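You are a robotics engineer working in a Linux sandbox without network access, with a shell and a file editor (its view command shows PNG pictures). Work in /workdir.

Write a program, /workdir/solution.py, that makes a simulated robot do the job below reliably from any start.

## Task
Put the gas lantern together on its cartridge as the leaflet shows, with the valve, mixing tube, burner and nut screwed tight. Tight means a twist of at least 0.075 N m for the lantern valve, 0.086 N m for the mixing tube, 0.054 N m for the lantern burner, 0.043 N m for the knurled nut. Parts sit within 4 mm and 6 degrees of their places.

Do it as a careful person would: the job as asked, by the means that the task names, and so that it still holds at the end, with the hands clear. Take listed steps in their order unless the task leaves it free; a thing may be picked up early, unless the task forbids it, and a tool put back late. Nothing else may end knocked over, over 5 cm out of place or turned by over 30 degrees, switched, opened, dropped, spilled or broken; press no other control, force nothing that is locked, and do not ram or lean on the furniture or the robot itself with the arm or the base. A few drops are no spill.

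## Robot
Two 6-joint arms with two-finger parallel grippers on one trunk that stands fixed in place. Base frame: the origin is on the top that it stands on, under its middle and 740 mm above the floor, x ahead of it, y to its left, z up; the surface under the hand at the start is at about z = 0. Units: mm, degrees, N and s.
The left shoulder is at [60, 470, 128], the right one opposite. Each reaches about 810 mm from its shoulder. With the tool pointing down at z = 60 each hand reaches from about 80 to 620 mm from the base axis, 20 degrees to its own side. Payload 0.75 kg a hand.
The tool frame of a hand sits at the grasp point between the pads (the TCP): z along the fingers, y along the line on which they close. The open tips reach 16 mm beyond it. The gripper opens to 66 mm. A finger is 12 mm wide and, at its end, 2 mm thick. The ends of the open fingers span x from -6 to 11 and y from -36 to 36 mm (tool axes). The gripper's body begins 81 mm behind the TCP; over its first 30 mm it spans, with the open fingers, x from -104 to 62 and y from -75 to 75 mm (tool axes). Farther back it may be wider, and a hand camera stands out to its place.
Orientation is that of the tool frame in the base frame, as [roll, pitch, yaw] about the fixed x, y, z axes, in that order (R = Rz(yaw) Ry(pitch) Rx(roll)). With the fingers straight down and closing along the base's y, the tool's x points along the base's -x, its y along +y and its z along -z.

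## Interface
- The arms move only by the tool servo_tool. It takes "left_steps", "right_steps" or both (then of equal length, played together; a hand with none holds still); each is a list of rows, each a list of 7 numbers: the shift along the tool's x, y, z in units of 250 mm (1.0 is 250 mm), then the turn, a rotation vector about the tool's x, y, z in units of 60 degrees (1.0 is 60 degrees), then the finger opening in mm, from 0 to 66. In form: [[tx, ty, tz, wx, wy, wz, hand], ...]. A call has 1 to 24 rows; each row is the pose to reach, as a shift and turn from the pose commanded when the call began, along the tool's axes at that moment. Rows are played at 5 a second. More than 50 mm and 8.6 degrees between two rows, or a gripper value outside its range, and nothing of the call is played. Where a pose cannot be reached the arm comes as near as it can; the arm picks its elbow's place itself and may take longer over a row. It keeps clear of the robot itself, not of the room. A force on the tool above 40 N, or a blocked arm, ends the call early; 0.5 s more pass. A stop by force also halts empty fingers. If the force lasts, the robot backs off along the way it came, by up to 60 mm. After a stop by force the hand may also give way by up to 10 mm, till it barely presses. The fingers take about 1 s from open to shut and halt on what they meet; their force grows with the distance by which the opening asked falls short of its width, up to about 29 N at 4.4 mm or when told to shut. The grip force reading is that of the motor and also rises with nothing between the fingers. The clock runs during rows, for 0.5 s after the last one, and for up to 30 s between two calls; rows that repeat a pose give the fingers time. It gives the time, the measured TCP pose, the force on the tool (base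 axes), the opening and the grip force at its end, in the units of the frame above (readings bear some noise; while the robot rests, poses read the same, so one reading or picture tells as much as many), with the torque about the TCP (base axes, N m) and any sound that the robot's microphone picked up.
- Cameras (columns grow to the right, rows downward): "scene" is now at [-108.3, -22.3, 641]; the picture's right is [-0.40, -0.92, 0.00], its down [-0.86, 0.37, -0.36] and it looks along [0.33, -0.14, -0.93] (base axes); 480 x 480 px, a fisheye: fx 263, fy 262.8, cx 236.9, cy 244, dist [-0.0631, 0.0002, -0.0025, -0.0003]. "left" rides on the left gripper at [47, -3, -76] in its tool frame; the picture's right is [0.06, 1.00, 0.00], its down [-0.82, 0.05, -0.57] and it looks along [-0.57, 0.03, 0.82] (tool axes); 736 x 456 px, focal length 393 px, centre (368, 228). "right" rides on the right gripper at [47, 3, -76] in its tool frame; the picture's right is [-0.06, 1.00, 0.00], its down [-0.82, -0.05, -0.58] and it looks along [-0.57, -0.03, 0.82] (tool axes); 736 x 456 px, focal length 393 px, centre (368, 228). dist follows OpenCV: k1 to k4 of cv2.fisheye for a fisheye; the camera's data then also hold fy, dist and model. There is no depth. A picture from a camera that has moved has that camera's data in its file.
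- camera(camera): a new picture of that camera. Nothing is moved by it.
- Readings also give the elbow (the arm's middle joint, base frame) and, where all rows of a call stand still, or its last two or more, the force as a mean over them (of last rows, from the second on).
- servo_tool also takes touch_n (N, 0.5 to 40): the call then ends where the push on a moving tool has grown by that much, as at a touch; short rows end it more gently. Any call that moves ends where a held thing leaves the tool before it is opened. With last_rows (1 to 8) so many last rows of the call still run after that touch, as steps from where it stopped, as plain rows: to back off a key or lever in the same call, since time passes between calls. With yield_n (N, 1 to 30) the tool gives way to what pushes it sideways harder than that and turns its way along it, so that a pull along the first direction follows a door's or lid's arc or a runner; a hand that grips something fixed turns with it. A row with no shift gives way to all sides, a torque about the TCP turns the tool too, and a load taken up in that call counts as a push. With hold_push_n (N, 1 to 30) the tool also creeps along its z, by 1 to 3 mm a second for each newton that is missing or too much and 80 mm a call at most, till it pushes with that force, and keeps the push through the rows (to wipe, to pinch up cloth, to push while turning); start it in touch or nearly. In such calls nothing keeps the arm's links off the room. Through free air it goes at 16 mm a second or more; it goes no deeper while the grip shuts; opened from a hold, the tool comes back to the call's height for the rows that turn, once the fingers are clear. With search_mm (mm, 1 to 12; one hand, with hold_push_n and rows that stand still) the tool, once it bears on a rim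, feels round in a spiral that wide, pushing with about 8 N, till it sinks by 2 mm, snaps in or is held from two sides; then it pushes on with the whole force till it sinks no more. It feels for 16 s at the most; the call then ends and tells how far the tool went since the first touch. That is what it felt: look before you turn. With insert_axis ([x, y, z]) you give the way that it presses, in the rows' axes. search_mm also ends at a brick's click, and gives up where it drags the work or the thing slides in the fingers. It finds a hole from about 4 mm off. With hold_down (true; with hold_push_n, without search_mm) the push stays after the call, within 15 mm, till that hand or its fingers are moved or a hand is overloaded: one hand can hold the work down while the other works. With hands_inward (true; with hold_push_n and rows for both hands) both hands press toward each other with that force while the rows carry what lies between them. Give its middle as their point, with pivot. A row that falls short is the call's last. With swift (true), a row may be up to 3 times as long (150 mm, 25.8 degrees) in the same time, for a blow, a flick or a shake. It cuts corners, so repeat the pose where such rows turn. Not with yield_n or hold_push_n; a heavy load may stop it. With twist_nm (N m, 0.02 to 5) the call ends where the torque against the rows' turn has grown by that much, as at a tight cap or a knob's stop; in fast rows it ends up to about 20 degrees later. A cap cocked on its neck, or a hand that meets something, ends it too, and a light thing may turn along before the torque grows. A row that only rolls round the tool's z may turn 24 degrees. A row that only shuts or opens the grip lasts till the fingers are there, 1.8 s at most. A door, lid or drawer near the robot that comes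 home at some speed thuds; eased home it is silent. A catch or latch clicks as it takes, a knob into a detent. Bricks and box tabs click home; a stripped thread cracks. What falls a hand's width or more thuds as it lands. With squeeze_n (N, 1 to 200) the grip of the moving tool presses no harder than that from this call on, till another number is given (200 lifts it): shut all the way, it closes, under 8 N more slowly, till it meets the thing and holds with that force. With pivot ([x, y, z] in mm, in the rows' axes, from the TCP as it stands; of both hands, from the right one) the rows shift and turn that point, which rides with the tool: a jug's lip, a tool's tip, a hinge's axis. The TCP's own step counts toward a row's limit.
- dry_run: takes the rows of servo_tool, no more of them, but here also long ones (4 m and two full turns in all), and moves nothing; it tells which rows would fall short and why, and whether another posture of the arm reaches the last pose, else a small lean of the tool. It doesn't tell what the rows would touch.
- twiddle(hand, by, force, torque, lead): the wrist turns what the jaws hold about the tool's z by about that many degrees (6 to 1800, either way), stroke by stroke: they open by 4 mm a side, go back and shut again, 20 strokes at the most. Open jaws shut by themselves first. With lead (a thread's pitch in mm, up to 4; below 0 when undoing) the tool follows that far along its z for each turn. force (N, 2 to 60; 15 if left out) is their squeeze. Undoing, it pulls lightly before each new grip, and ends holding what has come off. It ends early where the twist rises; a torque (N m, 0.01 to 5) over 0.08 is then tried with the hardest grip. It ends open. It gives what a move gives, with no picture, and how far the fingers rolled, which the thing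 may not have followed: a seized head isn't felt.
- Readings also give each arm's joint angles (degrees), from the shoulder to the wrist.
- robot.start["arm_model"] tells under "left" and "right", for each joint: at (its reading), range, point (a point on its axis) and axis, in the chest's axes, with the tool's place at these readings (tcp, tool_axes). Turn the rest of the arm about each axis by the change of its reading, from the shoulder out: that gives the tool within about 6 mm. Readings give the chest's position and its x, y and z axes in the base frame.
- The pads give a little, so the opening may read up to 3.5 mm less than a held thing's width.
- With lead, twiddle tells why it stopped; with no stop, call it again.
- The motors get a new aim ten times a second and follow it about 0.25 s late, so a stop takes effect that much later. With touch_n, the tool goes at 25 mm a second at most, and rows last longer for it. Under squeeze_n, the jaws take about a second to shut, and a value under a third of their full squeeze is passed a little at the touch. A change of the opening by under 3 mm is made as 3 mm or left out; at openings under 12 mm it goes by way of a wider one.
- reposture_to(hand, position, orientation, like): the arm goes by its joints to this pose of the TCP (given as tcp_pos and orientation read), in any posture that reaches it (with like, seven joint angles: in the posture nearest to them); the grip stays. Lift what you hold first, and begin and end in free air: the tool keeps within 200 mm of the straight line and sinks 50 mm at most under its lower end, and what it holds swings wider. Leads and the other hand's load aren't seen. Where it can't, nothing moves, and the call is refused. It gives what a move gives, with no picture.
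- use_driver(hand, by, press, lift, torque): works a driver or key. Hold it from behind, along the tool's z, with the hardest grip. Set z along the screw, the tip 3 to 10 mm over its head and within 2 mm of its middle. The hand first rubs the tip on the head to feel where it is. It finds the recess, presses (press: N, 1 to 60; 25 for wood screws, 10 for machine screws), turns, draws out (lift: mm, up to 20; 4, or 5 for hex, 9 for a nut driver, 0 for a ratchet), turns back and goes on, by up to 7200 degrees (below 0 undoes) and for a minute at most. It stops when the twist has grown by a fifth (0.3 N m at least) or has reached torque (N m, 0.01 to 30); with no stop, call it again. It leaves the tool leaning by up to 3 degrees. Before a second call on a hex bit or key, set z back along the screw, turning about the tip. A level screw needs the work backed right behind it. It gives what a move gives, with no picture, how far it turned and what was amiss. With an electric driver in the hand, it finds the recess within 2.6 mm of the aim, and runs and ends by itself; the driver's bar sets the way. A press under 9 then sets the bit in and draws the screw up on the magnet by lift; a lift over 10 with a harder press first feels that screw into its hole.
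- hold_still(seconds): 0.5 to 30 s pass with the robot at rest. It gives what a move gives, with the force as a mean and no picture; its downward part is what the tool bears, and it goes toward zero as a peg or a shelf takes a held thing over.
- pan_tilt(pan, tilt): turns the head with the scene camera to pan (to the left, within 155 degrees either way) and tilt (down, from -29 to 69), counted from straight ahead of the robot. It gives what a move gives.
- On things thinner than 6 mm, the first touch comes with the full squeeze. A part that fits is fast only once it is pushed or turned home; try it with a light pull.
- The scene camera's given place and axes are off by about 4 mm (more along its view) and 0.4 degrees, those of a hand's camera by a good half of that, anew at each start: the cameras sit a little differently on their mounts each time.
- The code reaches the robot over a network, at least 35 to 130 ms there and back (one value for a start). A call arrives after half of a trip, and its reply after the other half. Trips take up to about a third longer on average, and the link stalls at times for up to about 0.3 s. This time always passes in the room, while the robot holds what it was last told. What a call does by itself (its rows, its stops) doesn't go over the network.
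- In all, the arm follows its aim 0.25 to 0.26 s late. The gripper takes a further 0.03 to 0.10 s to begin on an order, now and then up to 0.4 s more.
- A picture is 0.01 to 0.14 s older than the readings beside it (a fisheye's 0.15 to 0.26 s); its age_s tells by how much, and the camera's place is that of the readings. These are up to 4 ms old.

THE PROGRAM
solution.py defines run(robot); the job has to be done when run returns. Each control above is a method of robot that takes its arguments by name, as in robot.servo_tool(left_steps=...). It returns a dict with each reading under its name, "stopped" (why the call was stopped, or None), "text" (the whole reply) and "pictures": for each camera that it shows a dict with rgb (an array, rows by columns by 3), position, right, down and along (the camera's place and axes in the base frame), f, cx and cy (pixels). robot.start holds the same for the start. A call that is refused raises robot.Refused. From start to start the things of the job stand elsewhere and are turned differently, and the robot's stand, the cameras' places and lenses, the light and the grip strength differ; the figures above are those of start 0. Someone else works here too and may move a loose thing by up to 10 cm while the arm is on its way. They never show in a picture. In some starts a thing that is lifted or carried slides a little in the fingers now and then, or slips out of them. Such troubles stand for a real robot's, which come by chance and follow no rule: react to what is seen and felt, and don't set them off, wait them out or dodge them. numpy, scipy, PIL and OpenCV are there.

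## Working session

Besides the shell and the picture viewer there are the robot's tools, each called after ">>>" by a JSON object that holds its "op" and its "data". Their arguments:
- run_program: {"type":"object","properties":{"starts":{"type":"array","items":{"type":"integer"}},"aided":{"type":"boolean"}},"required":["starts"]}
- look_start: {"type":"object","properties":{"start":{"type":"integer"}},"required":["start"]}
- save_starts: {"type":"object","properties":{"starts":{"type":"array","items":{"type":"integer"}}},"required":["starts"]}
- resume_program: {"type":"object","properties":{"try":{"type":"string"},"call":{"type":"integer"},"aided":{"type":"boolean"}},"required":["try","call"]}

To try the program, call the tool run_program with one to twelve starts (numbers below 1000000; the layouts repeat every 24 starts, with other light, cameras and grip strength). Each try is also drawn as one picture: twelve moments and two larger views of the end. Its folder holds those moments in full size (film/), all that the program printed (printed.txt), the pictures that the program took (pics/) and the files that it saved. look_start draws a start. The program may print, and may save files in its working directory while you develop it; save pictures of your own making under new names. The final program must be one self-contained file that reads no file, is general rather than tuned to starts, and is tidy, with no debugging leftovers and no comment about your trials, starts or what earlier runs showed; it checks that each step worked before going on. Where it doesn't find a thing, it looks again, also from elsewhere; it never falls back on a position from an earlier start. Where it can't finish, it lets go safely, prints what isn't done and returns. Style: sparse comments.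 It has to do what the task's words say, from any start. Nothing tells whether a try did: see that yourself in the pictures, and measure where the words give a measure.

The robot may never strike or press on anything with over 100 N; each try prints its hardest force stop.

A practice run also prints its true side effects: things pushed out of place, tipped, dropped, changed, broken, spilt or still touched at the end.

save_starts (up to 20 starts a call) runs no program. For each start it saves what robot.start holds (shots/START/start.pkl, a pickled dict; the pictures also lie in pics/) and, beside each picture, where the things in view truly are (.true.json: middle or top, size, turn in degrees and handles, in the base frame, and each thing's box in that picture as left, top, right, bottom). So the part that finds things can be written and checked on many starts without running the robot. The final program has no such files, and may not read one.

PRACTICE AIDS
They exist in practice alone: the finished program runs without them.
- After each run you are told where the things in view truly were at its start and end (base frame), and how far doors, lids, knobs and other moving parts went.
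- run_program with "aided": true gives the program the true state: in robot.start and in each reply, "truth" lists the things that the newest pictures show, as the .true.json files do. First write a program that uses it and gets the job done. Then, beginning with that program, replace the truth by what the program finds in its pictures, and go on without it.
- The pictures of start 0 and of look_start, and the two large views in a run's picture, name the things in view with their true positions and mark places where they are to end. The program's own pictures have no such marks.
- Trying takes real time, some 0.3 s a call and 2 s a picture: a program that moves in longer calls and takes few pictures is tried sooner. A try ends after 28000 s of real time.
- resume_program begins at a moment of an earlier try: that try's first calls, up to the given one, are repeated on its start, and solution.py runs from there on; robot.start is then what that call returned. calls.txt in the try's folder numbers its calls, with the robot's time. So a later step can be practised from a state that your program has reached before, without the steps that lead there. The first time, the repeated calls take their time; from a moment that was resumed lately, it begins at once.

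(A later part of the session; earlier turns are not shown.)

```bash
cd /workdir; cat src/a_geom.py src/b_vision.py
```

```text
"""Puts the gas lantern together on its cartridge.

The outlines of the parts are fitted to the hand cameras' pictures. One filter follows where the parts
are and how far the arms truly lie from their readings; the arms are steered by that estimate.
Lengths are in mm, angles in radians, poses are 4 x 4 matrices.
"""
from itertools import product

import cv2
import numpy as np

DEG = np.pi / 180
UP = np.array([0, 0, 1.])


# ---------------------------------------------------------------- poses

def rot(v):
    return cv2.Rodrigues(np.asarray(v, float))[0]


def rotvec(R):
    v = np.array([R[2, 1] - R[1, 2], R[0, 2] - R[2, 0], R[1, 0] - R[0, 1]]) / 2
    s, c = np.linalg.norm(v), (np.trace(R) - 1) / 2
    return v * np.arctan2(s, c) / max(s, 1e-12) if c > -.99 else cv2.Rodrigues(R)[0].ravel()


def pose(t=(0, 0, 0), R=np.eye(3)):
    T = np.eye(4)
    T[:3, :3], T[:3, 3] = R, t
    return T


def inv(T):
    return pose(-T[:3, :3].T @ T[:3, 3], T[:3, :3].T)


def apply(T, P):
    return P @ T[:3, :3].T + T[:3, 3]


def moved(T, d):
    """T shifted by d[:3] and turned about its own origin by d[3:]."""
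    return pose(T[:3, 3] + d[:3], rot(d[3:]) @ T[:3, :3])


def gap(A, B):
    """The move that takes B to A."""
    return np.r_[A[:3, 3] - B[:3, 3], rotvec(A[:3, :3] @ B[:3, :3].T)]


def raised(T, z):
    return pose(z * UP) @ T


def skew(v):
    return np.array([[0, -v[2], v[1]], [v[2], 0, -v[0]], [-v[1], v[0], 0]])


def unit(v):
    return v / np.maximum(np.linalg.norm(v, axis=-1, keepdims=True), 1e-9)


def bearing(v):
    return np.arctan2(v[1], v[0])


def toward(angle):
    return np.array([np.cos(angle), np.sin(angle), 0])


def wrap(angle, period=2 * np.pi):
    return (angle + period / 2) % period - period / 2


def squared(columns):
    u, _, vt = np.linalg.svd(np.array(columns, float).T)
    return u @ vt


def spread(xy=0., z=0., tilt=0., yaw=0.):
    """Standard deviations of a pose, from mm and degrees."""
    return np.array([xy, xy, z, tilt * DEG, tilt * DEG, yaw * DEG])


# ---------------------------------------------------------------- shapes

class Lathe:
    """A body of revolution, from closed anticlockwise (r, z) outlines; marks are further circles."""

    def __init__(self, *outlines, marks=(), crease=25, clear=False):
        corners, sides = [], []
        for line in outlines:
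            line = np.array(line, float)
            run = np.roll(line, -1, 0) - line
            normal = unit(np.c_[run[:, 1], -run[:, 0]])
            for i, (r, z) in enumerate(line):
                if r > 0:
                    sharp = normal[i] @ normal[i - 1] < np.cos(crease * DEG)
                    corners.append([r, z, *normal[i - 1], *normal[i], sharp])
                if r > 0 or run[i, 0] > 0:
                    sides.append([r, z, *run[i], *normal[i]])
        corners += [[r, z, nr, nz, nr, nz, 1] for r, z, nr, nz in marks]
        self.corners, self.sides, self.clear = np.array(corners), np.array(sides), clear
        self.radius, self.height = self.corners[:, :2].max(0)

    def hides(self, P, eye):
        hit = np.zeros(len(P), bool)
        if self.clear:
            return hit
        D = eye - P
        r, z, dr, dz = self.sides.T[:4]
        dz = np.where(np.abs(dz) < 1e-3, 1e-3, dz)
        a0, a1 = r + dr / dz * (P[:, 2:] - z), dr / dz * D[:, 2:]
        A = (D[:, :2] ** 2).sum(1)[:, None] - a1 ** 2
        B = (P[:, :2] * D[:, :2]).sum(1)[:, None] - a0 * a1
        disc = B * B - A * ((P[:, :2] ** 2).sum(1)[:, None] - a0 ** 2)
        for sign in (1, -1):
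            t = (-B + sign * np.sqrt(np.maximum(disc, 0))) / np.where(np.abs(A) < 1e-9, 1e-9, A)
            along = (P[:, 2:] + t * D[:, 2:] - z) / dz
            hit |= ((disc > 0) & (t > 0) & (t < 1) & (along >= 0) & (along <= 1)).any(1)
        return hit

    def edges(self, eye, step):
        """Points and tangents of the creases and silhouettes that are seen from eye."""
        rows = []
        for i, (r, z, ar, az, br, bz, sharp) in enumerate(self.corners):
            n = max(10, int(2 * np.pi * r / step))
            a = (np.arange(n) + .37 * i) * 2 * np.pi / n
            out = eye[0] * np.cos(a) + eye[1] * np.sin(a) - r
            front, back = out * ar + (eye[2] - z) * az > 0, out * br + (eye[2] - z) * bz > 0
            a = a[front | back if sharp else front != back]
            rows.append(np.column_stack([a, np.tile([r, z, 0, 1, 0, ar + br, az + bz], (len(a), 1))]))
        for r, z, dr, dz, nr, nz in self.sides[self.sides[:, 4] > 1e-3]:
            cos = (r - nz * (eye[2] - z) / nr) / max(np.hypot(*eye[:2]), 1e-6)
            n = int(np.hypot(dr, dz) / step + .5)
            if abs(cos) < 1 and n:
                rows += [[[bearing(eye) + sign * np.arccos(cos), r + k * dr, z + k * dz, dr, 0, dz, nr, nz]]
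                         for sign in (1, -1) for k in (np.arange(n) + .5) / n]
        a, r, z, tr, ta, tz, nr, nz = np.vstack(rows).T
        c, s = np.cos(a), np.sin(a)
        P = np.c_[r * c, r * s, z]
        seen = ~self.hides(P + .15 * unit(np.c_[nr * c, nr * s, nz]), eye)
        return P[seen], unit(np.c_[tr * c - ta * s, tr * s + ta * c, tz])[seen]


def along_segments(A, B, step):
    n = (np.linalg.norm(B - A, axis=1) / step).astype(int)
    i = np.repeat(np.arange(len(A)), n)
    share = (np.arange(len(i)) - np.repeat(np.cumsum(n) - n, n) + 1) / (n[i] + 1)
    return A[i] + share[:, None] * (B - A)[i], unit(B - A)[i], i


class Prisms:
    """Convex solids, each given as (number of corners, angle of the first, (r, z) sections)."""

    def __init__(self, *solids):
        lines, self.solids = [], []
        for n, first, sections in solids:
            a = first * DEG + np.arange(n) * 2 * np.pi / n
            rings = [np.c_[r * np.cos(a), r * np.sin(a), np.full(n, z)] for r, z in sections]
            walls = [unit(np.cross(np.roll(lo, -1, 0) - lo, hi - lo)) for lo, hi in zip(rings, rings[1:])]
            faces = [np.tile(-UP, (n, 1))] + walls + [np.tile(UP, (n, 1))]
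            for k, ring in enumerate(rings):
                lines += zip(ring, np.roll(ring, -1, 0), faces[k], faces[k + 1])
            for k, wall in enumerate(walls):
                lines += zip(rings[k], rings[k + 1], np.roll(wall, 1, 0), wall)
            N = np.vstack(walls + [UP, -UP])
            self.solids.append((N, (N * np.vstack(rings[:-1] + [rings[-1][0], rings[0][0]])).sum(1)))
        self.lines = np.array(lines)
        self.radius, self.height = np.hypot(*self.lines[:, 0, :2].T).max(), self.lines[:, 0, 2].max()

    def hides(self, P, eye):
        hit = np.zeros(len(P), bool)
        for N, level in self.solids:
            rate = (eye - P) @ N.T
            t = (level - P @ N.T) / np.where(np.abs(rate) < 1e-9, 1e-9, rate)
            hit |= np.maximum(np.where(rate < 0, t, 0).max(1), 0) < np.minimum(np.where(rate >= 0, t, 1).min(1), 1)
        return hit

    def edges(self, eye, step):
        lines = self.lines[((eye - self.lines[:, :1]) * self.lines[:, 2:]).sum(2).max(1) > 0]
        P, T, i = along_segments(lines[:, 0], lines[:, 1], step)
        seen = ~self.hides(P + .15 * (lines[i, 2] + lines[i, 3]), eye)
        return P[seen], T[seen]


class Joined:
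    """Two shapes as one."""

    def __init__(self, a, b):
        self.pairs, self.radius, self.height = ((a, b), (b, a)), max(a.radius, b.radius), max(a.height, b.height)

    def hides(self, P, eye):
        return np.any([shape.hides(P, eye) for shape, _ in self.pairs], 0)

    def edges(self, eye, step):
        rows = [np.hstack(shape.edges(eye, step)) for shape, _ in self.pairs]
        return np.hsplit(np.vstack([r[~other.hides(r[:, :3], eye)] for r, (_, other) in zip(rows, self.pairs)]), 2)


class Fingers:
    """The fingers' sharp edges and their outlines in the tool frame, at one opening."""
    LINES = np.array([[(7.5, .09, 16), (-1.66, .01, 16)], [(-1.66, .01, 16), (-23.5, 6.04, -45)],
                      [(8.4, 2.51, 15), (15.73, 17.8, -20.97)]])
    OUTLINE = np.array([(7.5, 0, 16.5), (-3, 0, 16.5), (-27, 6.5, -48), (-27, 60, -48), (30, 60, -48),
                        (29, 18, -45), (19.5, 20, -36), (7.5, 1.5, 16.5)])
    radius, height = 30, 0

    def __init__(self, width):
        self.lines = np.vstack([(self.LINES + [0, width / 2, 0]) * [1, s, 1] for s in (1, -1)])
        self.outlines = [(self.OUTLINE + [0, width / 2, 0]) * [1, s, 1] for s in (1, -1)]

    def edges(self, eye, step):
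        return along_segments(self.lines[:, 0], self.lines[:, 1], step)[:2]


def wire(r, z):
    return [(r + 1.7 * np.cos(a), z + 1.7 * np.sin(a)) for a in np.arange(8) * np.pi / 4]


SHAPES = {
    'cartridge': Lathe([(0, 0), (56.8, 0), (56.8, 2.1), (57.1, 2.1), (57.1, 11.7), (54.2, 11.7), (54.2, 55.8),
                        (49.3, 67), (36.2, 76.5), (17, 81.3), (17, 85.7), (4.8, 85.7), (4.8, 91.6), (3.9, 94.7),
                        (0, 94.7)], marks=[(11.85, 85.7, 0, 1)], crease=40),
    'valve': Lathe([(0, 0), (15.2, 0), (16, 1), (16, 28.6), (15.1, 30), (7.8, 30), (7.8, 42.7), (7.5, 43.7),
                    (4.1, 43.7), (4.1, 20), (0, 20)], crease=30),
    'holder': Prisms((4, 45, [(31.2, 0), (31.2, 11.7)]), (6, 0, [(6.5, 11.7), (6.5, 22.4), (4.2, 24.9)])),
    'jet': Joined(Prisms((6, 0, [(6.44, 9.15), (6.44, 18.6), (4.08, 20.45)])),
                  Lathe([(0, 0), (3.93, 0), (3.93, 9.05), (0, 9.05)])),
    'seat': Lathe([(8.45, 0), (41.9, 0), (41.9, 14.45), (39.9, 14.45), (39.9, 2.1), (33, 2.1), (33, 8.5),
                   (31.4, 8.5), (31.4, 2.1), (8.45, 2.1)]),
    'tube': Lathe([(0, 0), (13.75, 0), (13.75, 23.2), (12.05, 27.7), (6.95, 29.9), (6.95, 45.9), (4.7, 45.9),
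                   (4.7, 52.9), (3.9, 54.7), (0, 54.7)], crease=28),
    'burner': Lathe([(0, 0), (11.9, 0), (11.9, 16.8), (11, 18.5), (3, 18.5), (3, 92.6), (1.95, 94), (0, 94)],
                    marks=[(3, 84.4, 1, 0)], crease=35),
    'mantle': Lathe([(3.5, 0), (8.4, 0), (14, 5), (14, 23.8), (9.9, 30), (3.5, 30)], crease=30),
    'guard': Lathe(wire(36.2, 1.7), wire(36.2, 38), wire(36.2, 70.2)),
    'globe': Lathe([(27.5, 0), (29.9, 0), (29.9, 99.8), (27.5, 99.8)], clear=True),
    'shield': Lathe([(3.35, 0), (32.5, 0), (32.5, 2), (11.1, 3.5), (11.1, 12.8), (9.9, 13.5), (3.35, 13.5)]),
    'hood': Lathe([(3.45, 0), (47.1, 0), (47.1, 1.4), (18, 12.7), (18, 22.7), (16, 24.8), (3.45, 24.8)]),
    'nut': Lathe([(0, 0), (12.9, 0), (12.9, 13.1), (10.3, 17), (5.5, 19.6), (0, 20)],
                 marks=[(12.9, 13.1, 1, .5)], crease=60),
}


# ---------------------------------------------------------------- pictures

class View:
    """One picture; points are given in its camera's frame."""

    def __init__(self, picture):
        self.picture, self.rgb = picture, np.ascontiguousarray(picture['rgb'])
        self.f, self.centre = float(picture['f']), np.array([picture['cx'], picture['cy']], np.float32) - .5
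        self.dist = picture.get('dist')
        self.given = pose(picture['position'], squared([picture['right'], picture['down'], picture['along']]))
        self.size = np.array(self.rgb.shape[1::-1])
        self.smooth = cv2.GaussianBlur(self.rgb.astype(np.float32), (0, 0), .7)
        self.blind = np.ones(self.rgb.shape[:2], np.uint8)
        self.blind[3:-3, 3:-3] = 0
        self.maps = None

    def halved(self):
        half = View(dict(self.picture, rgb=cv2.resize(self.rgb, None, fx=.5, fy=.5, interpolation=cv2.INTER_AREA),
                         **{key: self.picture[key] / 2 for key in ('f', 'cx', 'cy')}))
        half.blind |= self.blind[::2, ::2]
        return half

    def greens(self):
        """The picture's green tint alone, in which glass stands out."""
        r, g, b = cv2.GaussianBlur(self.smooth + 8, (0, 0), 1).transpose(2, 0, 1)
        tint = g / np.sqrt(r * b)
        green = View(dict(self.picture, rgb=np.dstack([100 * (tint / np.median(tint)) ** 8] * 3)))
        green.blind = self.blind
        return green

    def project(self, X):
        u = X[..., :2] / np.maximum(X[..., 2:], 1)
        if self.dist is not None:
            r = np.maximum(np.linalg.norm(u, axis=-1, keepdims=True), 1e-6)
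            a = np.arctan(r)
            u = u / r * a * (1 + a * a * (float(self.dist[0]) + a * a * float(self.dist[1] + self.dist[2])))
        return u * self.f + self.centre

    def pixel(self, u):
        u = np.clip(u + .5, 0, self.size - 1).astype(np.int32)
        return u[..., 1], u[..., 0]

    def tint(self, X):
        r, g, b = np.log(self.smooth[self.pixel(self.project(X))] + 8).T
        return np.c_[(r + g + b) / 3, r - b, g - (r + b) / 2]

    def cover(self, outlines):
        mask = np.zeros_like(self.blind)
        for X in outlines:
            cv2.fillPoly(mask, [self.project(X).round().astype(np.int32)], 1)
        self.blind |= cv2.dilate(mask, np.ones((11, 11), np.uint8))

    def outline(self, shape, T, pixels, others=()):
        """A shape's edge samples: points, picture points and normals, and which of them are in sight."""
        P, tangent = shape.edges(inv(T)[:3, 3], pixels * np.linalg.norm(apply(T, shape.height / 2 * UP)) / self.f)
        X = apply(T, P)
        u = self.project(X)
        run = unit(self.project(apply(T, P + .1 * tangent)) - u)
        # Edges that fall on one another count once.
        free = np.zeros(len(X), bool)
        free[np.unique(np.round(u / (.6 * pixels)) @ [1, 1e4], return_index=True)[1]] = True
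        free &= X[:, 2] > 20
        for other, S in others:
            free[free] = ~other.hides(apply(inv(S), X[free]), inv(S)[:3, 3])
        return X[free], u[free], (run[:, ::-1] * [1, -1])[free], self.blind[self.pixel(u[free])] == 0

    def edge_maps(self):
        """Edge strength, for each of eight directions."""
        if self.maps is None:
            coarse = self.dist is None
            image = cv2.GaussianBlur(np.sqrt(self.rgb.astype(np.float32) + 8) * 20, (0, 0), 1.1 if coarse else .6)
            gx, gy = cv2.Sobel(image, -1, 1, 0) / 8, cv2.Sobel(image, -1, 0, 1) / 8
            e = np.array([np.linalg.norm(gx * float(np.cos(a)) + gy * float(np.sin(a)), axis=2)
                          for a in np.arange(8) * np.pi / 8])
            e = np.maximum(e - .8 * np.roll(e, 4, 0), 0)
            self.maps = np.array([cv2.GaussianBlur(m, (0, 0), 1.2 if coarse else .5) for m in e / (e + 3)])
            self.maps -= .8 * cv2.GaussianBlur(self.maps.mean(0), (0, 0), 5)
            self.maps[:, self.blind > 0] = .03
        return self.maps

    def match(self, u, normal, reach):
        """Offset and strength of the best edge along each normal."""
        d = np.arange(-reach - .5, reach + .75, .5)
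        line = u[:, None] + d[:, None] * normal[:, None]
        aside = (normal[:, ::-1] * [-1, 1])[:, None]
        rgb = sum(cv2.remap(self.smooth, (line + k * aside).astype(np.float32), None, cv2.INTER_LINEAR,
                            borderMode=cv2.BORDER_REPLICATE) for k in (-1.5, 0, 1.5)) / 3
        g = np.linalg.norm(rgb[:, 2:] - rgb[:, :-2], axis=2) * np.sqrt(40 / (rgb.mean((1, 2)) + 15))[:, None]
        a, b, c, d = g[:, :-2], g[:, 1:-1], g[:, 2:], d[2:-2]
        peak = np.where((b >= a) & (b > c), b, 0)
        j = np.argmax(peak / (peak + 6) * np.exp(-.5 * (d / (.6 * reach)) ** 2), 1)
        a, b, c, peak = (m[np.arange(len(u)), j] for m in (a, b, c, peak))
        return d[j] + .5 * np.clip(.5 * (a - c) / np.minimum(a - 2 * b + c, -1e-6), -.5, .5), peak

    def slopes(self, X, normal, T):
        """How the edge points move along their normals with the pose."""
        g = np.c_[normal, -(normal * X[:, :2]).sum(1) / X[:, 2]] * self.f / X[:, 2:]
        return np.c_[g, np.cross(X - T[:3, 3], g)]


def samples(n):
    """Evenly scattered points in the six-dimensional cube from -1 to 1."""
    return 2 * ((.5 + np.arange(n)[:, None] * 1.1127756842787055 ** -np.arange(1, 7)) % 1) - 1


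def scan(view, shape, T, cov, others=(), keep=3):
    """Tries the poses that cov allows around T; gives the best few as (score, pose)."""
    X, _, normal, _ = view.outline(shape, T, 4 if view.dist is None else 2, others)
    if len(X) < 12:
        return []
    pick = np.linspace(0, len(X) - 1, min(len(X), 130)).astype(int)
    X, normal = X[pick], normal[pick]
    root = np.linalg.cholesky(cov + 1e-12 * np.eye(6))
    _, pixels, axes = np.linalg.svd(view.slopes(X, normal, T) @ root / np.sqrt(len(X)), full_matrices=False)
    cells = np.maximum(pixels * (2.2 if view.dist is None else 4), 1)
    z = 2.4 * samples(int(min(np.prod(cells), 30000))) * (cells > 1)
    moves = (z @ axes @ root.T).astype(np.float32)
    direction = np.round(np.arctan2(normal[:, 1], normal[:, 0]) * 8 / np.pi).astype(int) % 8
    levers = np.array([np.c_[np.eye(3), -skew(x - T[:3, 3])] for x in X], np.float32).reshape(-1, 6).T
    shifts, score = [], []
    for chunk in np.array_split(moves, len(moves) // 3000 + 1):
        u = view.project(X.astype(np.float32) + (chunk @ levers).reshape(len(chunk), -1, 3))
        score.append(view.edge_maps()[(direction, *view.pixel(u))].mean(1))
        shifts.append(u[:, ::16])
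    score, shifts, best = np.concatenate(score), np.concatenate(shifts), []
    while len(best) < keep and score.max() > -1:
        i = np.argmax(score)
        best.append((score[i], moved(T, moves[i].astype(float))))
        score[np.abs(shifts - shifts[i]).max((1, 2)) < 6] = -1
    return best


class Fit:
    """A shape's pose fitted to a picture's edges from start, under the prior (mean, cov)."""

    def __init__(self, view, shape, start, mean, cov, others=()):
        self.T, self.score, self.count, self.share = start, 0., 0, 0.
        prior = np.linalg.inv(cov + 1e-12 * np.eye(6))
        for reach in (6, 4, 3, 2.5, 2.5):
            X, u, normal, seen = view.outline(shape, self.T, 3.5, others)
            if seen.sum() < 15:
                return
            off, strength = view.match(u[seen], normal[seen], reach)
            J, d = view.slopes(X[seen], normal[seen], self.T), np.zeros(6)
            for _ in range(3):
                w = (strength > 1.5) * strength / (strength + 6) / (1 + ((J @ d - off) * 5 / reach) ** 2)
                self.info = J.T @ (J * w[:, None])
                d = np.linalg.solve(self.info + prior, J.T @ (w * off) - prior @ gap(self.T, mean))
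            self.T, miss = moved(self.T, d), J @ d - off
        self.slope = J.T @ (w * miss)
        self.count, self.share = seen.sum(), seen.mean()
        self.score = np.mean(strength / (strength + 3) * np.exp(-.5 * (miss / .7) ** 2))
        self.merit = self.score * self.share ** .3 - .004 * gap(self.T, mean) @ prior @ gap(self.T, mean)


# Brightness, red against blue and green of each part, relative to the table.
TINTS = {
    'cartridge': (-.1, 1, .02), 'valve': (-.64, .44, .1), 'holder': (-.21, .67, .07), 'seat': (-.8, -.13, .3),
    'tube': (-.47, 1.09, .3), 'burner': (-.08, .03, 0), 'mantle': (.12, .07, 0), 'guard': (-.03, .01, 0),
    'globe': (-.12, -.01, .03), 'shield': (0, .04, 0), 'hood': (-.71, -.13, .3), 'nut': (-.29, 1.06, .3),
    'jet': (-.3, .8, .2),
}
CIRCLE = np.array([toward(a) for a in np.arange(12) * np.pi / 6])


def off_colour(view, name, T, table):
    """How badly the colours in and around a part at T suit that part standing on the table."""
    shape, wanted = SHAPES[name], np.array(TINTS[name])
    around = np.median(view.tint(apply(T, CIRCLE * (shape.radius + 14))), 0)
    inside = view.tint(apply(T, CIRCLE * shape.radius / 2 + UP * min(shape.height / 2, 15))).mean(0)
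    z = np.r_[(inside - around - wanted) / (np.array([.1, .025, .012]) + .18 * np.abs(wanted) + .03 * abs(wanted[1])),
              (around - table) / [.2, .12 if name == 'cartridge' else .03, .02]]
    return np.log1p(z @ z / 6)


def novelties(view, first, table):
    """The places on the table where a scene picture shows something that the first one did not, as (strength, spot)."""
    spots = np.mgrid[-55:520:5, -540:540:5, 10:11].T[0]
    X = apply(inv(view.given), spots.reshape(-1, 3))
    now = view.tint(X)
    new = np.minimum(*(np.linalg.norm((now - old) * [1, 1, 4], axis=1) for old in (first.tint(X), table)))
    new = cv2.GaussianBlur(np.minimum(new, .4).reshape(spots.shape[:2]), (0, 0), 1.5)
    peaks = (new == cv2.dilate(new, np.ones((9, 9)))) & (new > .06)
    return list(zip(new[peaks], spots[peaks] * [1., 1, 0]))


def find_leaflet(view, table):
    """The pose of the middle of the leaflet's foot, y pointing to its back; None if it isn't seen."""
    grey = np.log(view.smooth.mean(2) + 8) - table[0]
    pale = cv2.morphologyEx((grey > .17).astype(np.uint8), cv2.MORPH_CLOSE, np.ones((5, 5), np.uint8))
    bare = np.abs(grey + .15) < .3
    x, v, dx, dv = np.array([(x, 0, 0, 1) for x in np.linspace(-195, 195, 11)]
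                            + [(s * 210, v, -s, 0) for s in (1, -1) for v in range(15, 200, 30)]).T
    best = np.eye(4)
    for step, span, turns, margin in ((14, 650, np.arange(0, 360, 4), 14), (3, 24, np.arange(-5, 6), 6)):
        rims = [np.c_[x + k * dx, (v + k * dv) * .45, np.maximum(v + k * dv, 0) * .89] for k in (margin, -margin)]
        spots = best[:3, 3] + np.mgrid[-span:span:step, -span:span:step, :1].reshape(3, -1).T
        top = 0
        for R in [rot(turn * DEG * UP) @ best[:3, :3] for turn in turns]:
            facing = spots[unit(spots) @ R[:, 1] > .4]
            inner, outer = (view.pixel(view.project(apply(inv(view.given), facing[:, None] + rim @ R.T)))
                            for rim in rims)
            score = (pale[inner] * bare[outer]).mean(1)
            if score.max(initial=0) > top:
                top, best = score.max(), pose(facing[np.argmax(score)], R)
    return best if top > .55 else None


# ---------------------------------------------------------------- estimate

class Filter:
    """Kalman filter over the errors of all frames."""

    def __init__(self, frames=26):
        self.x, self.P, self.used = np.zeros(6 * frames), np.zeros((6 * frames, 6 * frames)), 0

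    def claim(self):
        self.used += 6
        return slice(self.used - 6, self.used)

    def forget(self, slot, sigma):
        self.x[slot] = self.P[slot] = self.P[:, slot] = 0
        self.loosen(slot, sigma)

    def loosen(self, slot, sigma):
        root = np.diag(sigma) if sigma.ndim == 1 else sigma
        self.P[slot, slot] += root @ root.T

    def relative(self, eye, frame):
        """The frame's pose as seen from eye, and its slopes with the state."""
        (A, JA), (B, JB) = eye.locate(), frame.locate()
        J, R = JB - JA, A[:3, :3].T
        return inv(A) @ B, np.vstack([R @ (J[:3] - skew(B[:3, 3]) @ J[3:]), R @ J[3:]])

    def absorb(self, eye, frame, fit, noise, gate=np.inf):
        """Takes a fit in, unless it disagrees with the estimate by more than gate."""
        damp = np.linalg.inv(np.eye(6) + fit.info @ noise)
        info, slope, before = damp @ fit.info, damp @ fit.slope, self.x.copy()
        for _ in range(3):
            T, H = self.relative(eye, frame)
            cov = H @ self.P @ H.T
            gain = np.linalg.inv(np.eye(6) + info @ cov)
            pull = gain @ (info @ (gap(T, fit.T) - H @ (self.x - before)) + slope)
            self.x = before - self.P @ H.T @ pull
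        self.surprise = pull @ (cov + noise) @ pull
        if self.surprise > gate:
            self.x = before
            return False
        self.P -= self.P @ H.T @ gain @ info @ H @ self.P
        self.P = (self.P + self.P.T) / 2
        return True


class Frame:
    """An uncertain pose in a parent frame."""

    def __init__(self, est, parent=None, T=np.eye(4), sigma=np.zeros(6)):
        self.est, self.slot = est, est.claim()
        self.put(parent, T, sigma)

    def put(self, parent, T, sigma):
        self.parent, self.rest = parent, T
        self.est.forget(self.slot, sigma)

    @property
    def local(self):
        return moved(self.rest, self.est.x[self.slot])

    @property
    def T(self):
        return self.locate()[0]

    def locate(self):
        """The pose in the base frame, and the twist that each state gives it."""
        T, J = self.parent.locate() if self.parent else (np.eye(4), np.zeros((6, len(self.est.x))))
        R, T = T[:3, :3], T @ self.local
        J[:, self.slot] = np.block([[R, skew(T[:3, 3]) @ R], [np.zeros((3, 3)), R]])
        return T, J
```

```bash
cd /workdir; cat src/c_arm.py; cat src/z_debug.py; cat dev/x6.py dev/x9.py
```

```text
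# ---------------------------------------------------------------- arms

SHOULDER, ROLL = np.eye(6)[[1, 5]]
STIFFNESS = 2e5  # of the shoulder, N mm a radian


class Trouble(Exception):
    """A step did not work."""


def hand_axes(heading, lean=0.):
    """Fingers down, the camera looking toward heading; lean tips the fingers that way."""
    return rot(heading * UP) @ rot([0, -lean, 0]) @ np.diag([-1, 1, -1.])


def heading_of(T):
    return bearing(T[:, 1]) - np.pi / 2


class Arm:
    """One arm. Joint angles are as read; poses are true ones, as far as the filter knows them."""
    JOINTS = [0, 1, 3, 4, 5, 6]

    def __init__(self, robot, est, side):
        self.robot, self.est, self.side = robot, est, side
        model, chest = robot.start['arm_model'][side], np.array(robot.start['chest position'])
        self.zero = np.radians(model['at'])[self.JOINTS]
        self.points, self.axes = np.array(model['point'])[self.JOINTS] + chest, unit(np.array(model['axis'])[self.JOINTS])
        self.home = pose(model['tcp'] + chest, squared(model['tool_axes']))
        self.low, self.high = np.radians(model['range'])[self.JOINTS].T + np.array([[2 * DEG], [-2 * DEG]])
        self.low[2] = 19 * DEG
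        self.shoulder, self.sense = self.points[1], np.sign(self.axes[0, 2])
        self.base = Frame(est, sigma=np.array([6, 2, 1, .1 * DEG, .2 * DEG, 0]))
        self.slot = est.claim()
        est.forget(self.slot, np.array([.6, .6, .6, 1.5, 2.5, 3]) * DEG)
        self.tool = Frame(est, self)
        self.held = self.hold = self.grasp = self.taken = self.heading = self.view = None
        self.parked = self.calibrated = False
        self.read(robot.start)
        self.aim, self.opening = self.q + self.friction(self.q)[0], min(self.width, 66.)
        mount = inv(self.chain(self.q)[0]) @ View(robot.start['pictures'][side]).given
        self.eye = Frame(est, self.tool, mount, spread(2, 2.5, .25, .25))

    def chain(self, q):
        """The nominal tool pose, and a point and the direction of each joint's axis."""
        R, t, P, A = np.eye(3), np.zeros(3), np.zeros((6, 3)), np.zeros((6, 3))
        for j in range(6):
            P[j], A[j] = R @ self.points[j] + t, R @ self.axes[j]
            R = R @ rot(self.axes[j] * (q[j] - self.zero[j]))
            t = P[j] - R @ self.points[j]
        return pose(t, R) @ self.home, P, A

    def slopes(self, q):
        T, P, A = self.chain(q)
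        return T, np.c_[np.cross(A, T[:3, 3] - P), A].T

    def locate(self):
        B, J = self.base.locate()
        T, P, A = self.chain(self.q + self.est.x[self.slot])
        A = A @ B[:3, :3].T
        J[:, self.slot] = np.c_[np.cross(apply(B, P), A), A].T
        return B @ T, J

    def at(self, q):
        return self.base.local @ self.chain(q + self.est.x[self.slot])[0]

    def solve(self, T, seed=None):
        """The joint angles that put the tool at T, or None."""
        T, offsets = inv(self.base.local) @ T, self.est.x[self.slot]
        if seed is None:
            waist = self.radial(T[:3, 3] - 200 * T[:3, 2])
            seed = np.r_[self.sense * waist, np.radians([10, 80, 0, 90]), self.sense * wrap(waist - heading_of(T))]
        q = seed.copy()
        for _ in range(14):
            now, J = self.slopes(q + offsets)
            miss = gap(T, now)
            if np.abs(miss * [1, 1, 1, 300, 300, 300]).max() < .02:
                return q
            step = np.linalg.lstsq(J, miss, rcond=None)[0]
            q = np.clip(q + step / max(1, np.abs(step).max() / .5), self.low, self.high)
        return None

    def within_reach(self, T):
        """T, with the tool leaning outward about its finger tips if the arm needs that."""
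        tips = apply(T, 16 * UP)
        for lean in range(0, 40, 2):
            leaning = pose(tips, rot(lean * DEG * toward(self.radial(tips) - np.pi / 2))) @ pose(-tips) @ T
            if self.solve(leaning) is not None:
                return leaning
        raise Trouble('out of reach')

    def radial(self, point):
        return bearing(point - self.shoulder)

    def read(self, reply):
        """Takes in a reply; the tool's pose sharpens the rounded joint angles."""
        self.reply, self.width = reply, reply[self.side + '_gripper_width']
        roll, pitch, yaw = np.radians(reply[self.side + '_orientation'])
        told = pose(reply[self.side + '_tcp_pos'], rot([0, 0, yaw]) @ rot([0, pitch, 0]) @ rot([roll, 0, 0]))
        q = np.radians(reply[self.side + '_joint angles'])[self.JOINTS]
        T, J = self.slopes(q)
        weight = 1 / spread(.1, .1, .04, .04)
        self.q = q + np.linalg.lstsq(np.vstack([J * weight[:, None], np.eye(6) / (.035 * DEG)]),
                                     np.r_[gap(told, T) * weight, np.zeros(6)], rcond=None)[0]
        self.est.forget(self.tool.slot, spread(.12, .15, .035, .035))

    def friction(self, q):
        """Middle and half width of the band by which each joint trails its command."""
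        reach = np.linalg.norm((self.chain(q)[1][4] - self.shoulder)[:2])
        return (np.array([0, .45 - .0037 * reach, -.38, 0, 0, 0]) * DEG,
                np.array([.08, .22 + .0019 * reach, .17, .13, .06, .12]) * DEG)

    def play(self, steps, aim, **options):
        """Plays rows that end at aim; tells why they were cut short, if they were."""
        try:
            self.read(self.robot.servo_tool(**{self.side + '_steps': steps}, **options))
        except self.robot.Refused as refusal:
            raise Trouble(refusal)
        stopped = self.reply['stopped'] or ('out of reach' if 'out of reach' in self.reply['text'] else None)
        self.aim = self.q.copy() if stopped else aim
        return stopped

    def send(self, aims, opening=None, **options):
        """Commands the joints along aims."""
        if opening is not None:
            self.opening = float(np.clip(opening, 0, 66))
        rows = []
        for a, b in zip([self.aim] + list(aims), aims):
            rates = np.array([self.slopes(q)[1] @ (b - a) for q in np.linspace(a, b, 5)])
            n = int(max(np.linalg.norm(rates[:, :3], axis=1).max() / 38, np.abs(b - a)[:5].max() / (5 * DEG),
                        np.linalg.norm(rates[:, 3:], axis=1).max() / (7 * DEG))) + 1
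            rows += [a + (b - a) * (k + 1) / n for k in range(n)]
        for k in range(0, len(rows), 24):
            back = inv(self.chain(self.aim)[0])
            steps = [gap(back @ self.chain(q)[0], np.eye(4)) for q in rows[k:k + 24]]
            steps = [[*(d[:3] / 250).tolist(), *(d[3:] / (60 * DEG)).tolist(), self.opening] for d in steps]
            stopped = self.play(steps, rows[k:k + 24][-1], **options)
            if stopped:
                raise Trouble(stopped)

    def follow(self, path, opening=None):
        """Leads the joints along path, commanding ahead of their friction."""
        begin = last = self.q
        aims = []
        for q in path:
            middle, half = self.friction(q)
            side = np.sign(q - last) * (np.abs(q - last) > .04 * DEG)
            if not aims:
                aims.append(last + self.friction(last)[0] + side * half)
            aims.append(q + middle + side * half)
            begin, last = last, q
        self.send(aims + aims[-1:], opening)
        miss = (self.q - last) * (np.abs(last - begin) > .3 * DEG)
        self.aim = self.aim + miss * np.clip(np.abs(miss) / DEG, .25, 1)

    def glide(self, T, step=12.):
        """Goes straight to T."""
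        start, path = self.at(self.q), [self.q]
        d = gap(T, start)
        n = int(max(np.linalg.norm(d[:3]) / step, np.linalg.norm(d[3:]) / (6 * DEG))) + 1
        for k in range(n):
            path.append(self.solve(moved(start, d * (k + 1) / n), path[-1]))
            if path[-1] is None:
                raise Trouble('out of reach')
        self.follow(path[1:])

    def poise(self, T, point=(0, 0, 0), lift=4., aside=.5, tries=4):
        """Gets ready to come down to T by the shoulder alone; a fading shake frees the other joints of friction."""
        goal = self.solve(T, self.q)
        if goal is None:
            raise Trouble('out of reach')
        J = self.slopes(goal)[1]
        hover = goal + SHOULDER * lift / J[2, 1]
        shake = np.array([.35, 0, .6, -.6 * np.sign(J[:2, 0] @ J[:2, 3]), -.7 * np.sign(J[:2, 2] @ J[:2, 4]), .4]) * DEG
        for _ in range(tries):
            middle, half = self.friction(goal)
            off = hover[1] - self.q[1]
            rows = [hover + middle + SHOULDER * np.sign(off) * half[1]] * 2 if abs(off * J[2, 1]) > 1.5 else []
            self.send(rows + [hover + middle + k * shake for k in (1, -.85, .7, -.55, .4, -.3, .2, -.1, 0)])
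            self.aim = self.aim + .8 * (self.q - hover) * (1 - SHOULDER * (.6 if rows else 1))
            miss = apply(T, np.array(point)) - apply(self.at(self.q + SHOULDER * (goal[1] - self.q[1])), np.array(point))
            log('   poise', miss, (self.q - hover) / DEG)  #D
            if np.linalg.norm(miss[:2]) < aside and abs((hover[1] - self.q[1]) * J[2, 1]) < lift - 1:
                break

    def sink(self, depth, push=0., rows=4):
        """Lowers the tool by the shoulder alone; what it meets is pressed by about push (N) more."""
        lever = self.slopes(self.q)[1][2, 1]
        middle, half = self.friction(self.q)
        edge = self.q[1] + middle[1] + half[1]
        ends = np.linspace(edge, edge - (depth + push * lever ** 2 / STIFFNESS) / lever, rows)
        self.send([self.aim + SHOULDER * (end - self.aim[1]) for end in [*ends, ends[-1]]])

    def roll(self, angle, step=20 * DEG, **options):
        """Turns the hand about its own z; tells whether the twist stopped it."""
        n = int(np.ceil(abs(angle) / step))
        for k in range(0, n, 22):
            turns = angle / n * np.arange(1, min(22, n - k) + 1)
            steps = [[0, 0, 0, 0, 0, float(turn / (60 * DEG)), self.opening] for turn in [*turns, turns[-1]]]
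            stopped = self.play(steps, self.aim + ROLL * self.sense * turns[-1], **options)
            if stopped and 'torque' not in stopped:
                raise Trouble(stopped)
            if stopped:
                return True
        return False

    @property
    def rolled(self):
        return self.sense * self.q[5]

    def twist(self):
        """The torque with which the hand turns clockwise."""
        return -self.chain(self.q)[0][:3, 2] @ self.robot.hold_still(seconds=.8)[self.side + '_wrist_torque']

    def ease(self):
        """Stops pressing."""
        self.send([self.q + self.friction(self.q)[0]] * 2)

    def grip(self, opening, rows=5, **options):
        self.send([self.aim] * rows, opening, **options)

    def body(self, opening=None):
        """Points that outline the fingers and the hand, in the tool frame."""
        half = (self.opening if opening is None else opening) / 2
        fingers = [(x, s * (half + y), z) for s in (1, -1) for z, xs, y in
                   ((16, (-2, 8), 2), (-2, (-9, 12), 10), (-21, (-16, 0, 17), 19), (-45, (-24, -7, 10, 28), 26),
                    (-65, (-24, -7, 10, 28), 34)) for x in xs]
        rail = [(x, y, -81) for x in range(-36, 37, 18) for y in np.linspace(-75, 75, 9)]
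        spine = [(x, y, -81) for x in (-104, -87, -70, -53, 62) for y in (-34, -17, 0, 17, 34)]
        upper = [(x, y, z) for x, y in ((-36, 75), (36, 75), (0, 75), (-104, 34), (-104, 0), (62, 34), (62, 0))
                 for y in {y, -y} for z in (-115, -150)]
        return np.array(fingers + rail + spine + upper + [(47, y, -68) for y in (-18, 0, 18)] + [(0, 0, -200)], float)


# ================================================================ debug only
import pickle, time, os
np.set_printoptions(suppress=True, precision=2, linewidth=220)
NAMES={'cartridge':'gas cartridge','valve':'lantern valve','holder':'jet holder','seat':'globe seat','tube':'mixing tube','burner':'lantern burner','mantle':'mesh mantle','guard':'wire guard','globe':'glass globe','shield':'heat shield','hood':'lantern hood','nut':'knurled nut','jet':'gas jet'}
LOGF=open('log.txt','w')
def log(*a):
    print('[%d]'%Spy.n,*a,file=LOGF,flush=True)
class Spy:
    n=0; pic=0; truth={}
    def __init__(s,r): s.r=r; s.start=r.start; s.Refused=r.Refused; s.take(r.start)
    def take(s,out):
        for t in out.get('truth') or []: Spy.truth[t['name']]=dict(t,call=Spy.n)
    def __getattr__(s,k):
        f=getattr(s.r,k)
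        def call(**kw):
            out=f(**kw); Spy.n+=1; s.take(out)
            if k=='camera': Spy.pic+=1
            else:
                extra=[l for l in out['text'].split('\n') if l and (l.split(':')[0] not in out or 'reach' in l or 'sound' in l.split(':')[0])]
                if extra or out.get('stopped'): log('   REPLY',k,(out.get('stopped') or '')[:90],[e[:200] for e in extra])
            return out
        return call
def tru(name):
    t=Spy.truth.get(NAMES[name]); return t and 'T(%s z%s y%s t%s @%s)'%(t['centre'][:2],t['foot_top_z'],t['yaw'],t['tilt'],t['call'])
_snap=Cell.snap; _best=Cell.best_fit; _absorb=Filter.absorb
CUR={}
def flush():
    if CUR: cv2.imwrite('v%03d.jpg'%CUR['n'],CUR['im'][...,::-1],[cv2.IMWRITE_JPEG_QUALITY,75]); CUR.clear()
def snap(self,arm):
    flush(); return _snap(self,arm)
def best_fit(self,view,shape,guesses,others=(),**kw):
    t0=time.process_time(); fit=_best(self,view,shape,guesses,others,**kw); name=next((n for n,s in SHAPES.items() if s is shape),'fingers')
    if view.size[0]<400: return fit
    if not CUR: CUR.update(n=Spy.n,im=cv2.resize(np.clip(view.rgb*1.3,0,255).astype(np.uint8),None,fx=2,fy=2,interpolation=cv2.INTER_CUBIC))
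    if fit:
        X,u,_,seen=view.outline(shape,fit.T,4,others)
        for x in (u[seen]+.5)*2-.5: cv2.circle(CUR['im'],(int(x[0]*8),int(x[1]*8)),7,(255,0,255) if fit.score>.4 else (0,255,255),-1,cv2.LINE_AA,3)
        fit.tag='%s score %.2f n %d share %.2f d %.0f (%.1fs)'%(name,fit.score,fit.count,fit.share,np.linalg.norm(fit.T[:3,3]),time.process_time()-t0)
        if name!='fingers': log('   fit',fit.tag)
    else: log('   fit',name,'none')
    return fit
def absorb(self,eye,frame,fit,noise,gate=np.inf):
    T=self.relative(eye,frame)[0]; ok=_absorb(self,eye,frame,fit,noise,gate); d=gap(self.relative(eye,frame)[0],T); R=eye.T[:3,:3]
    if hasattr(frame,'name') or not ok: log('      ->',getattr(frame,'name',fit.tag),ok,'surprise %.1f'%self.surprise,'moved',R@d[:3],R@d[3:]/DEG)
    return ok
Cell.snap=snap; Cell.best_fit=best_fit; Filter.absorb=absorb
def state(c):
    if not hasattr(c,'told'):
        c.told=1
        for a in c.arms:
            k=np.r_[1,1,1,[1/DEG]*3]
            log(a.side,'off',c.est.x[a.slot]/DEG,'base',c.est.x[a.base.slot]*k,'eye',c.est.x[a.eye.slot]*k)
    out=[]
    for p in c.parts.values():
        t=Spy.truth.get(NAMES[p.name])
        if p.parent is None and not p.found: out.append(p.name+' MISSING '+str(tru(p.name)))
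        elif p.parent is None and t and np.linalg.norm(p.middle[:2]-t['centre'][:2])>16: out.append('%s WRONG %s %s'%(p.name,p.middle[:2],tru(p.name)))
        elif p.lying: out.append('%s LYING %s'%(p.name,p.middle[:2]))
    log('STATE',*out)
def checkpoint(c,tag):
    r=c.robot; c.robot=None
    views=[a.view for a in c.arms]; first=c.first; c.first=first and first.picture
    for a in c.arms: a.view=None; a.robot=None; a.reply={k:v for k,v in a.reply.items() if k!='pictures'}
    class P(pickle.Pickler):
        def persistent_id(s,o):
            if isinstance(o,type) and o.__name__ in ('Cell','Job','Arm','Part','Frame','Filter','Hold'): return 'c:'+o.__name__
            for n,sh in SHAPES.items():
                if o is sh: return 's:'+n
    with open('cp_%s.pkl'%tag,'wb') as f: P(f).dump((Spy.n,c))
    log('CHECKPOINT',tag); c.robot=r; c.first=first
    for a,v in zip(c.arms,views): a.robot=r; a.view=v
def restore(data,robot):
    import io,base64,zlib
    class U(pickle.Unpickler):
        def persistent_load(s,k): return globals()[k[2:]] if k[0]=='c' else SHAPES[k[2:]]
    Spy.n,c=U(io.BytesIO(zlib.decompress(base64.b64decode(data)))).load(); c.robot=robot
    for a in c.arms: a.robot=robot
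    if getattr(c,'first',None): c.first=View(c.first)
    return c
def show(c,arm,tag=''):
    r=arm.reply; s=arm.side
    f=(arm.held.foot if arm.held else arm.at(arm.q)[:3,3])-c.cartridge.foot
    log(tag,'foot',f,'lag1 %.1f'%((arm.aim-arm.q)[1]/DEG),'q6 %.1f'%(arm.q[5]/DEG),'Mz',r[s+'_wrist_torque'][2],'w',arm.width,*(['in',arm.held.local[:3,3],np.degrees(np.arcsin(arm.held.local[:2,2])),tru(arm.held.name)] if arm.held and 'vantage' in tag else []))
def trouble_seen(c,name,trouble):
    import traceback
    log('TROUBLE',name,trouble,'<',' '.join(f.name for f in traceback.extract_tb(trouble.__traceback__)),'w',[a.width for a in c.arms])
    if Spy.truth:
        c.robot.camera(camera='scene'); log('   truth',tru(name),tru('cartridge'))
def run(robot):
    robot=Spy(robot)
    try:
        c=restore(CP,robot) if 'CP' in globals() else Job(robot)
        if 'patch' in globals(): patch(c)
        c.work()
        robot.camera(camera='scene')
        log('END',[n for n in LEAFLET if not c.parts[n].done],'cpu',time.process_time())
    finally: flush()
def topple(c,part,tilt):
    arm=c.take(part); lean=part.tried[-1][1]; here=heading_of(arm.at(arm.q)); name=part.name
    T=arm.at(arm.q); S=arm.within_reach(raised(T,25))
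    if tilt:
        turn=(-70 if lean>=29*DEG else 55)*DEG
        for shift in ([0,0,0],[30,0,0],[0,30,0],[0,-30,0],[-30,0,0]) if name!='jet' else ([50,-30,0],[-50,-30,0],[0,-55,0],[0,55,0]):
            mid=part.middle
            U=pose(mid+shift)@pose(R=rot(-turn*toward(here+np.pi/2)))@pose(-mid)@T
            U=raised(U,10-apply(U,c.hull(arm))[:,2].min())
            if arm.solve(U) is not None and c.room(apply(U,c.hull(arm)),c.obstacles())>3: S=U; break
        else: log('no room to topple',name)
    c.travel(arm,S); arm.held=None; part.lose(); part.tried=[]; arm.grip(min(arm.hold.opening+10,66)); c.withdraw(arm,70); c.park(arm)
    c.robot.camera(camera='scene'); log('TOPPLED',name,tru(name)); checkpoint(c,'toppled_'+name)
def patch(c):
    x=round(Spy.truth['gas cartridge']['centre'][1]) if 'gas cartridge' in Spy.truth else 0
    key=int(abs(Spy.truth['lantern valve']['centre'][0])) if 'lantern valve' in Spy.truth else 0
    todo=PLANS.get(key,PLANS[None]); log('EXPERIMENT',key,todo)
    mount=Job.mount
    def m(self,part):
        if part.name in todo:
            self.search([self.cartridge,part,part.parent]); topple(self,part,todo[part.name]); del todo[part.name]
        mount(self,part)
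    Job.mount=m
PLANS={55:dict(valve=1,tube=1,burner=1,mantle=1,nut=1), 232:dict(jet=0,seat=0,tube=0,burner=0,mantle=0,guard=0,globe=0,shield=0,hood=0,nut=0),
       9:dict(guard=1,globe=1,burner=1), None:dict(jet=1,valve=1)}
```

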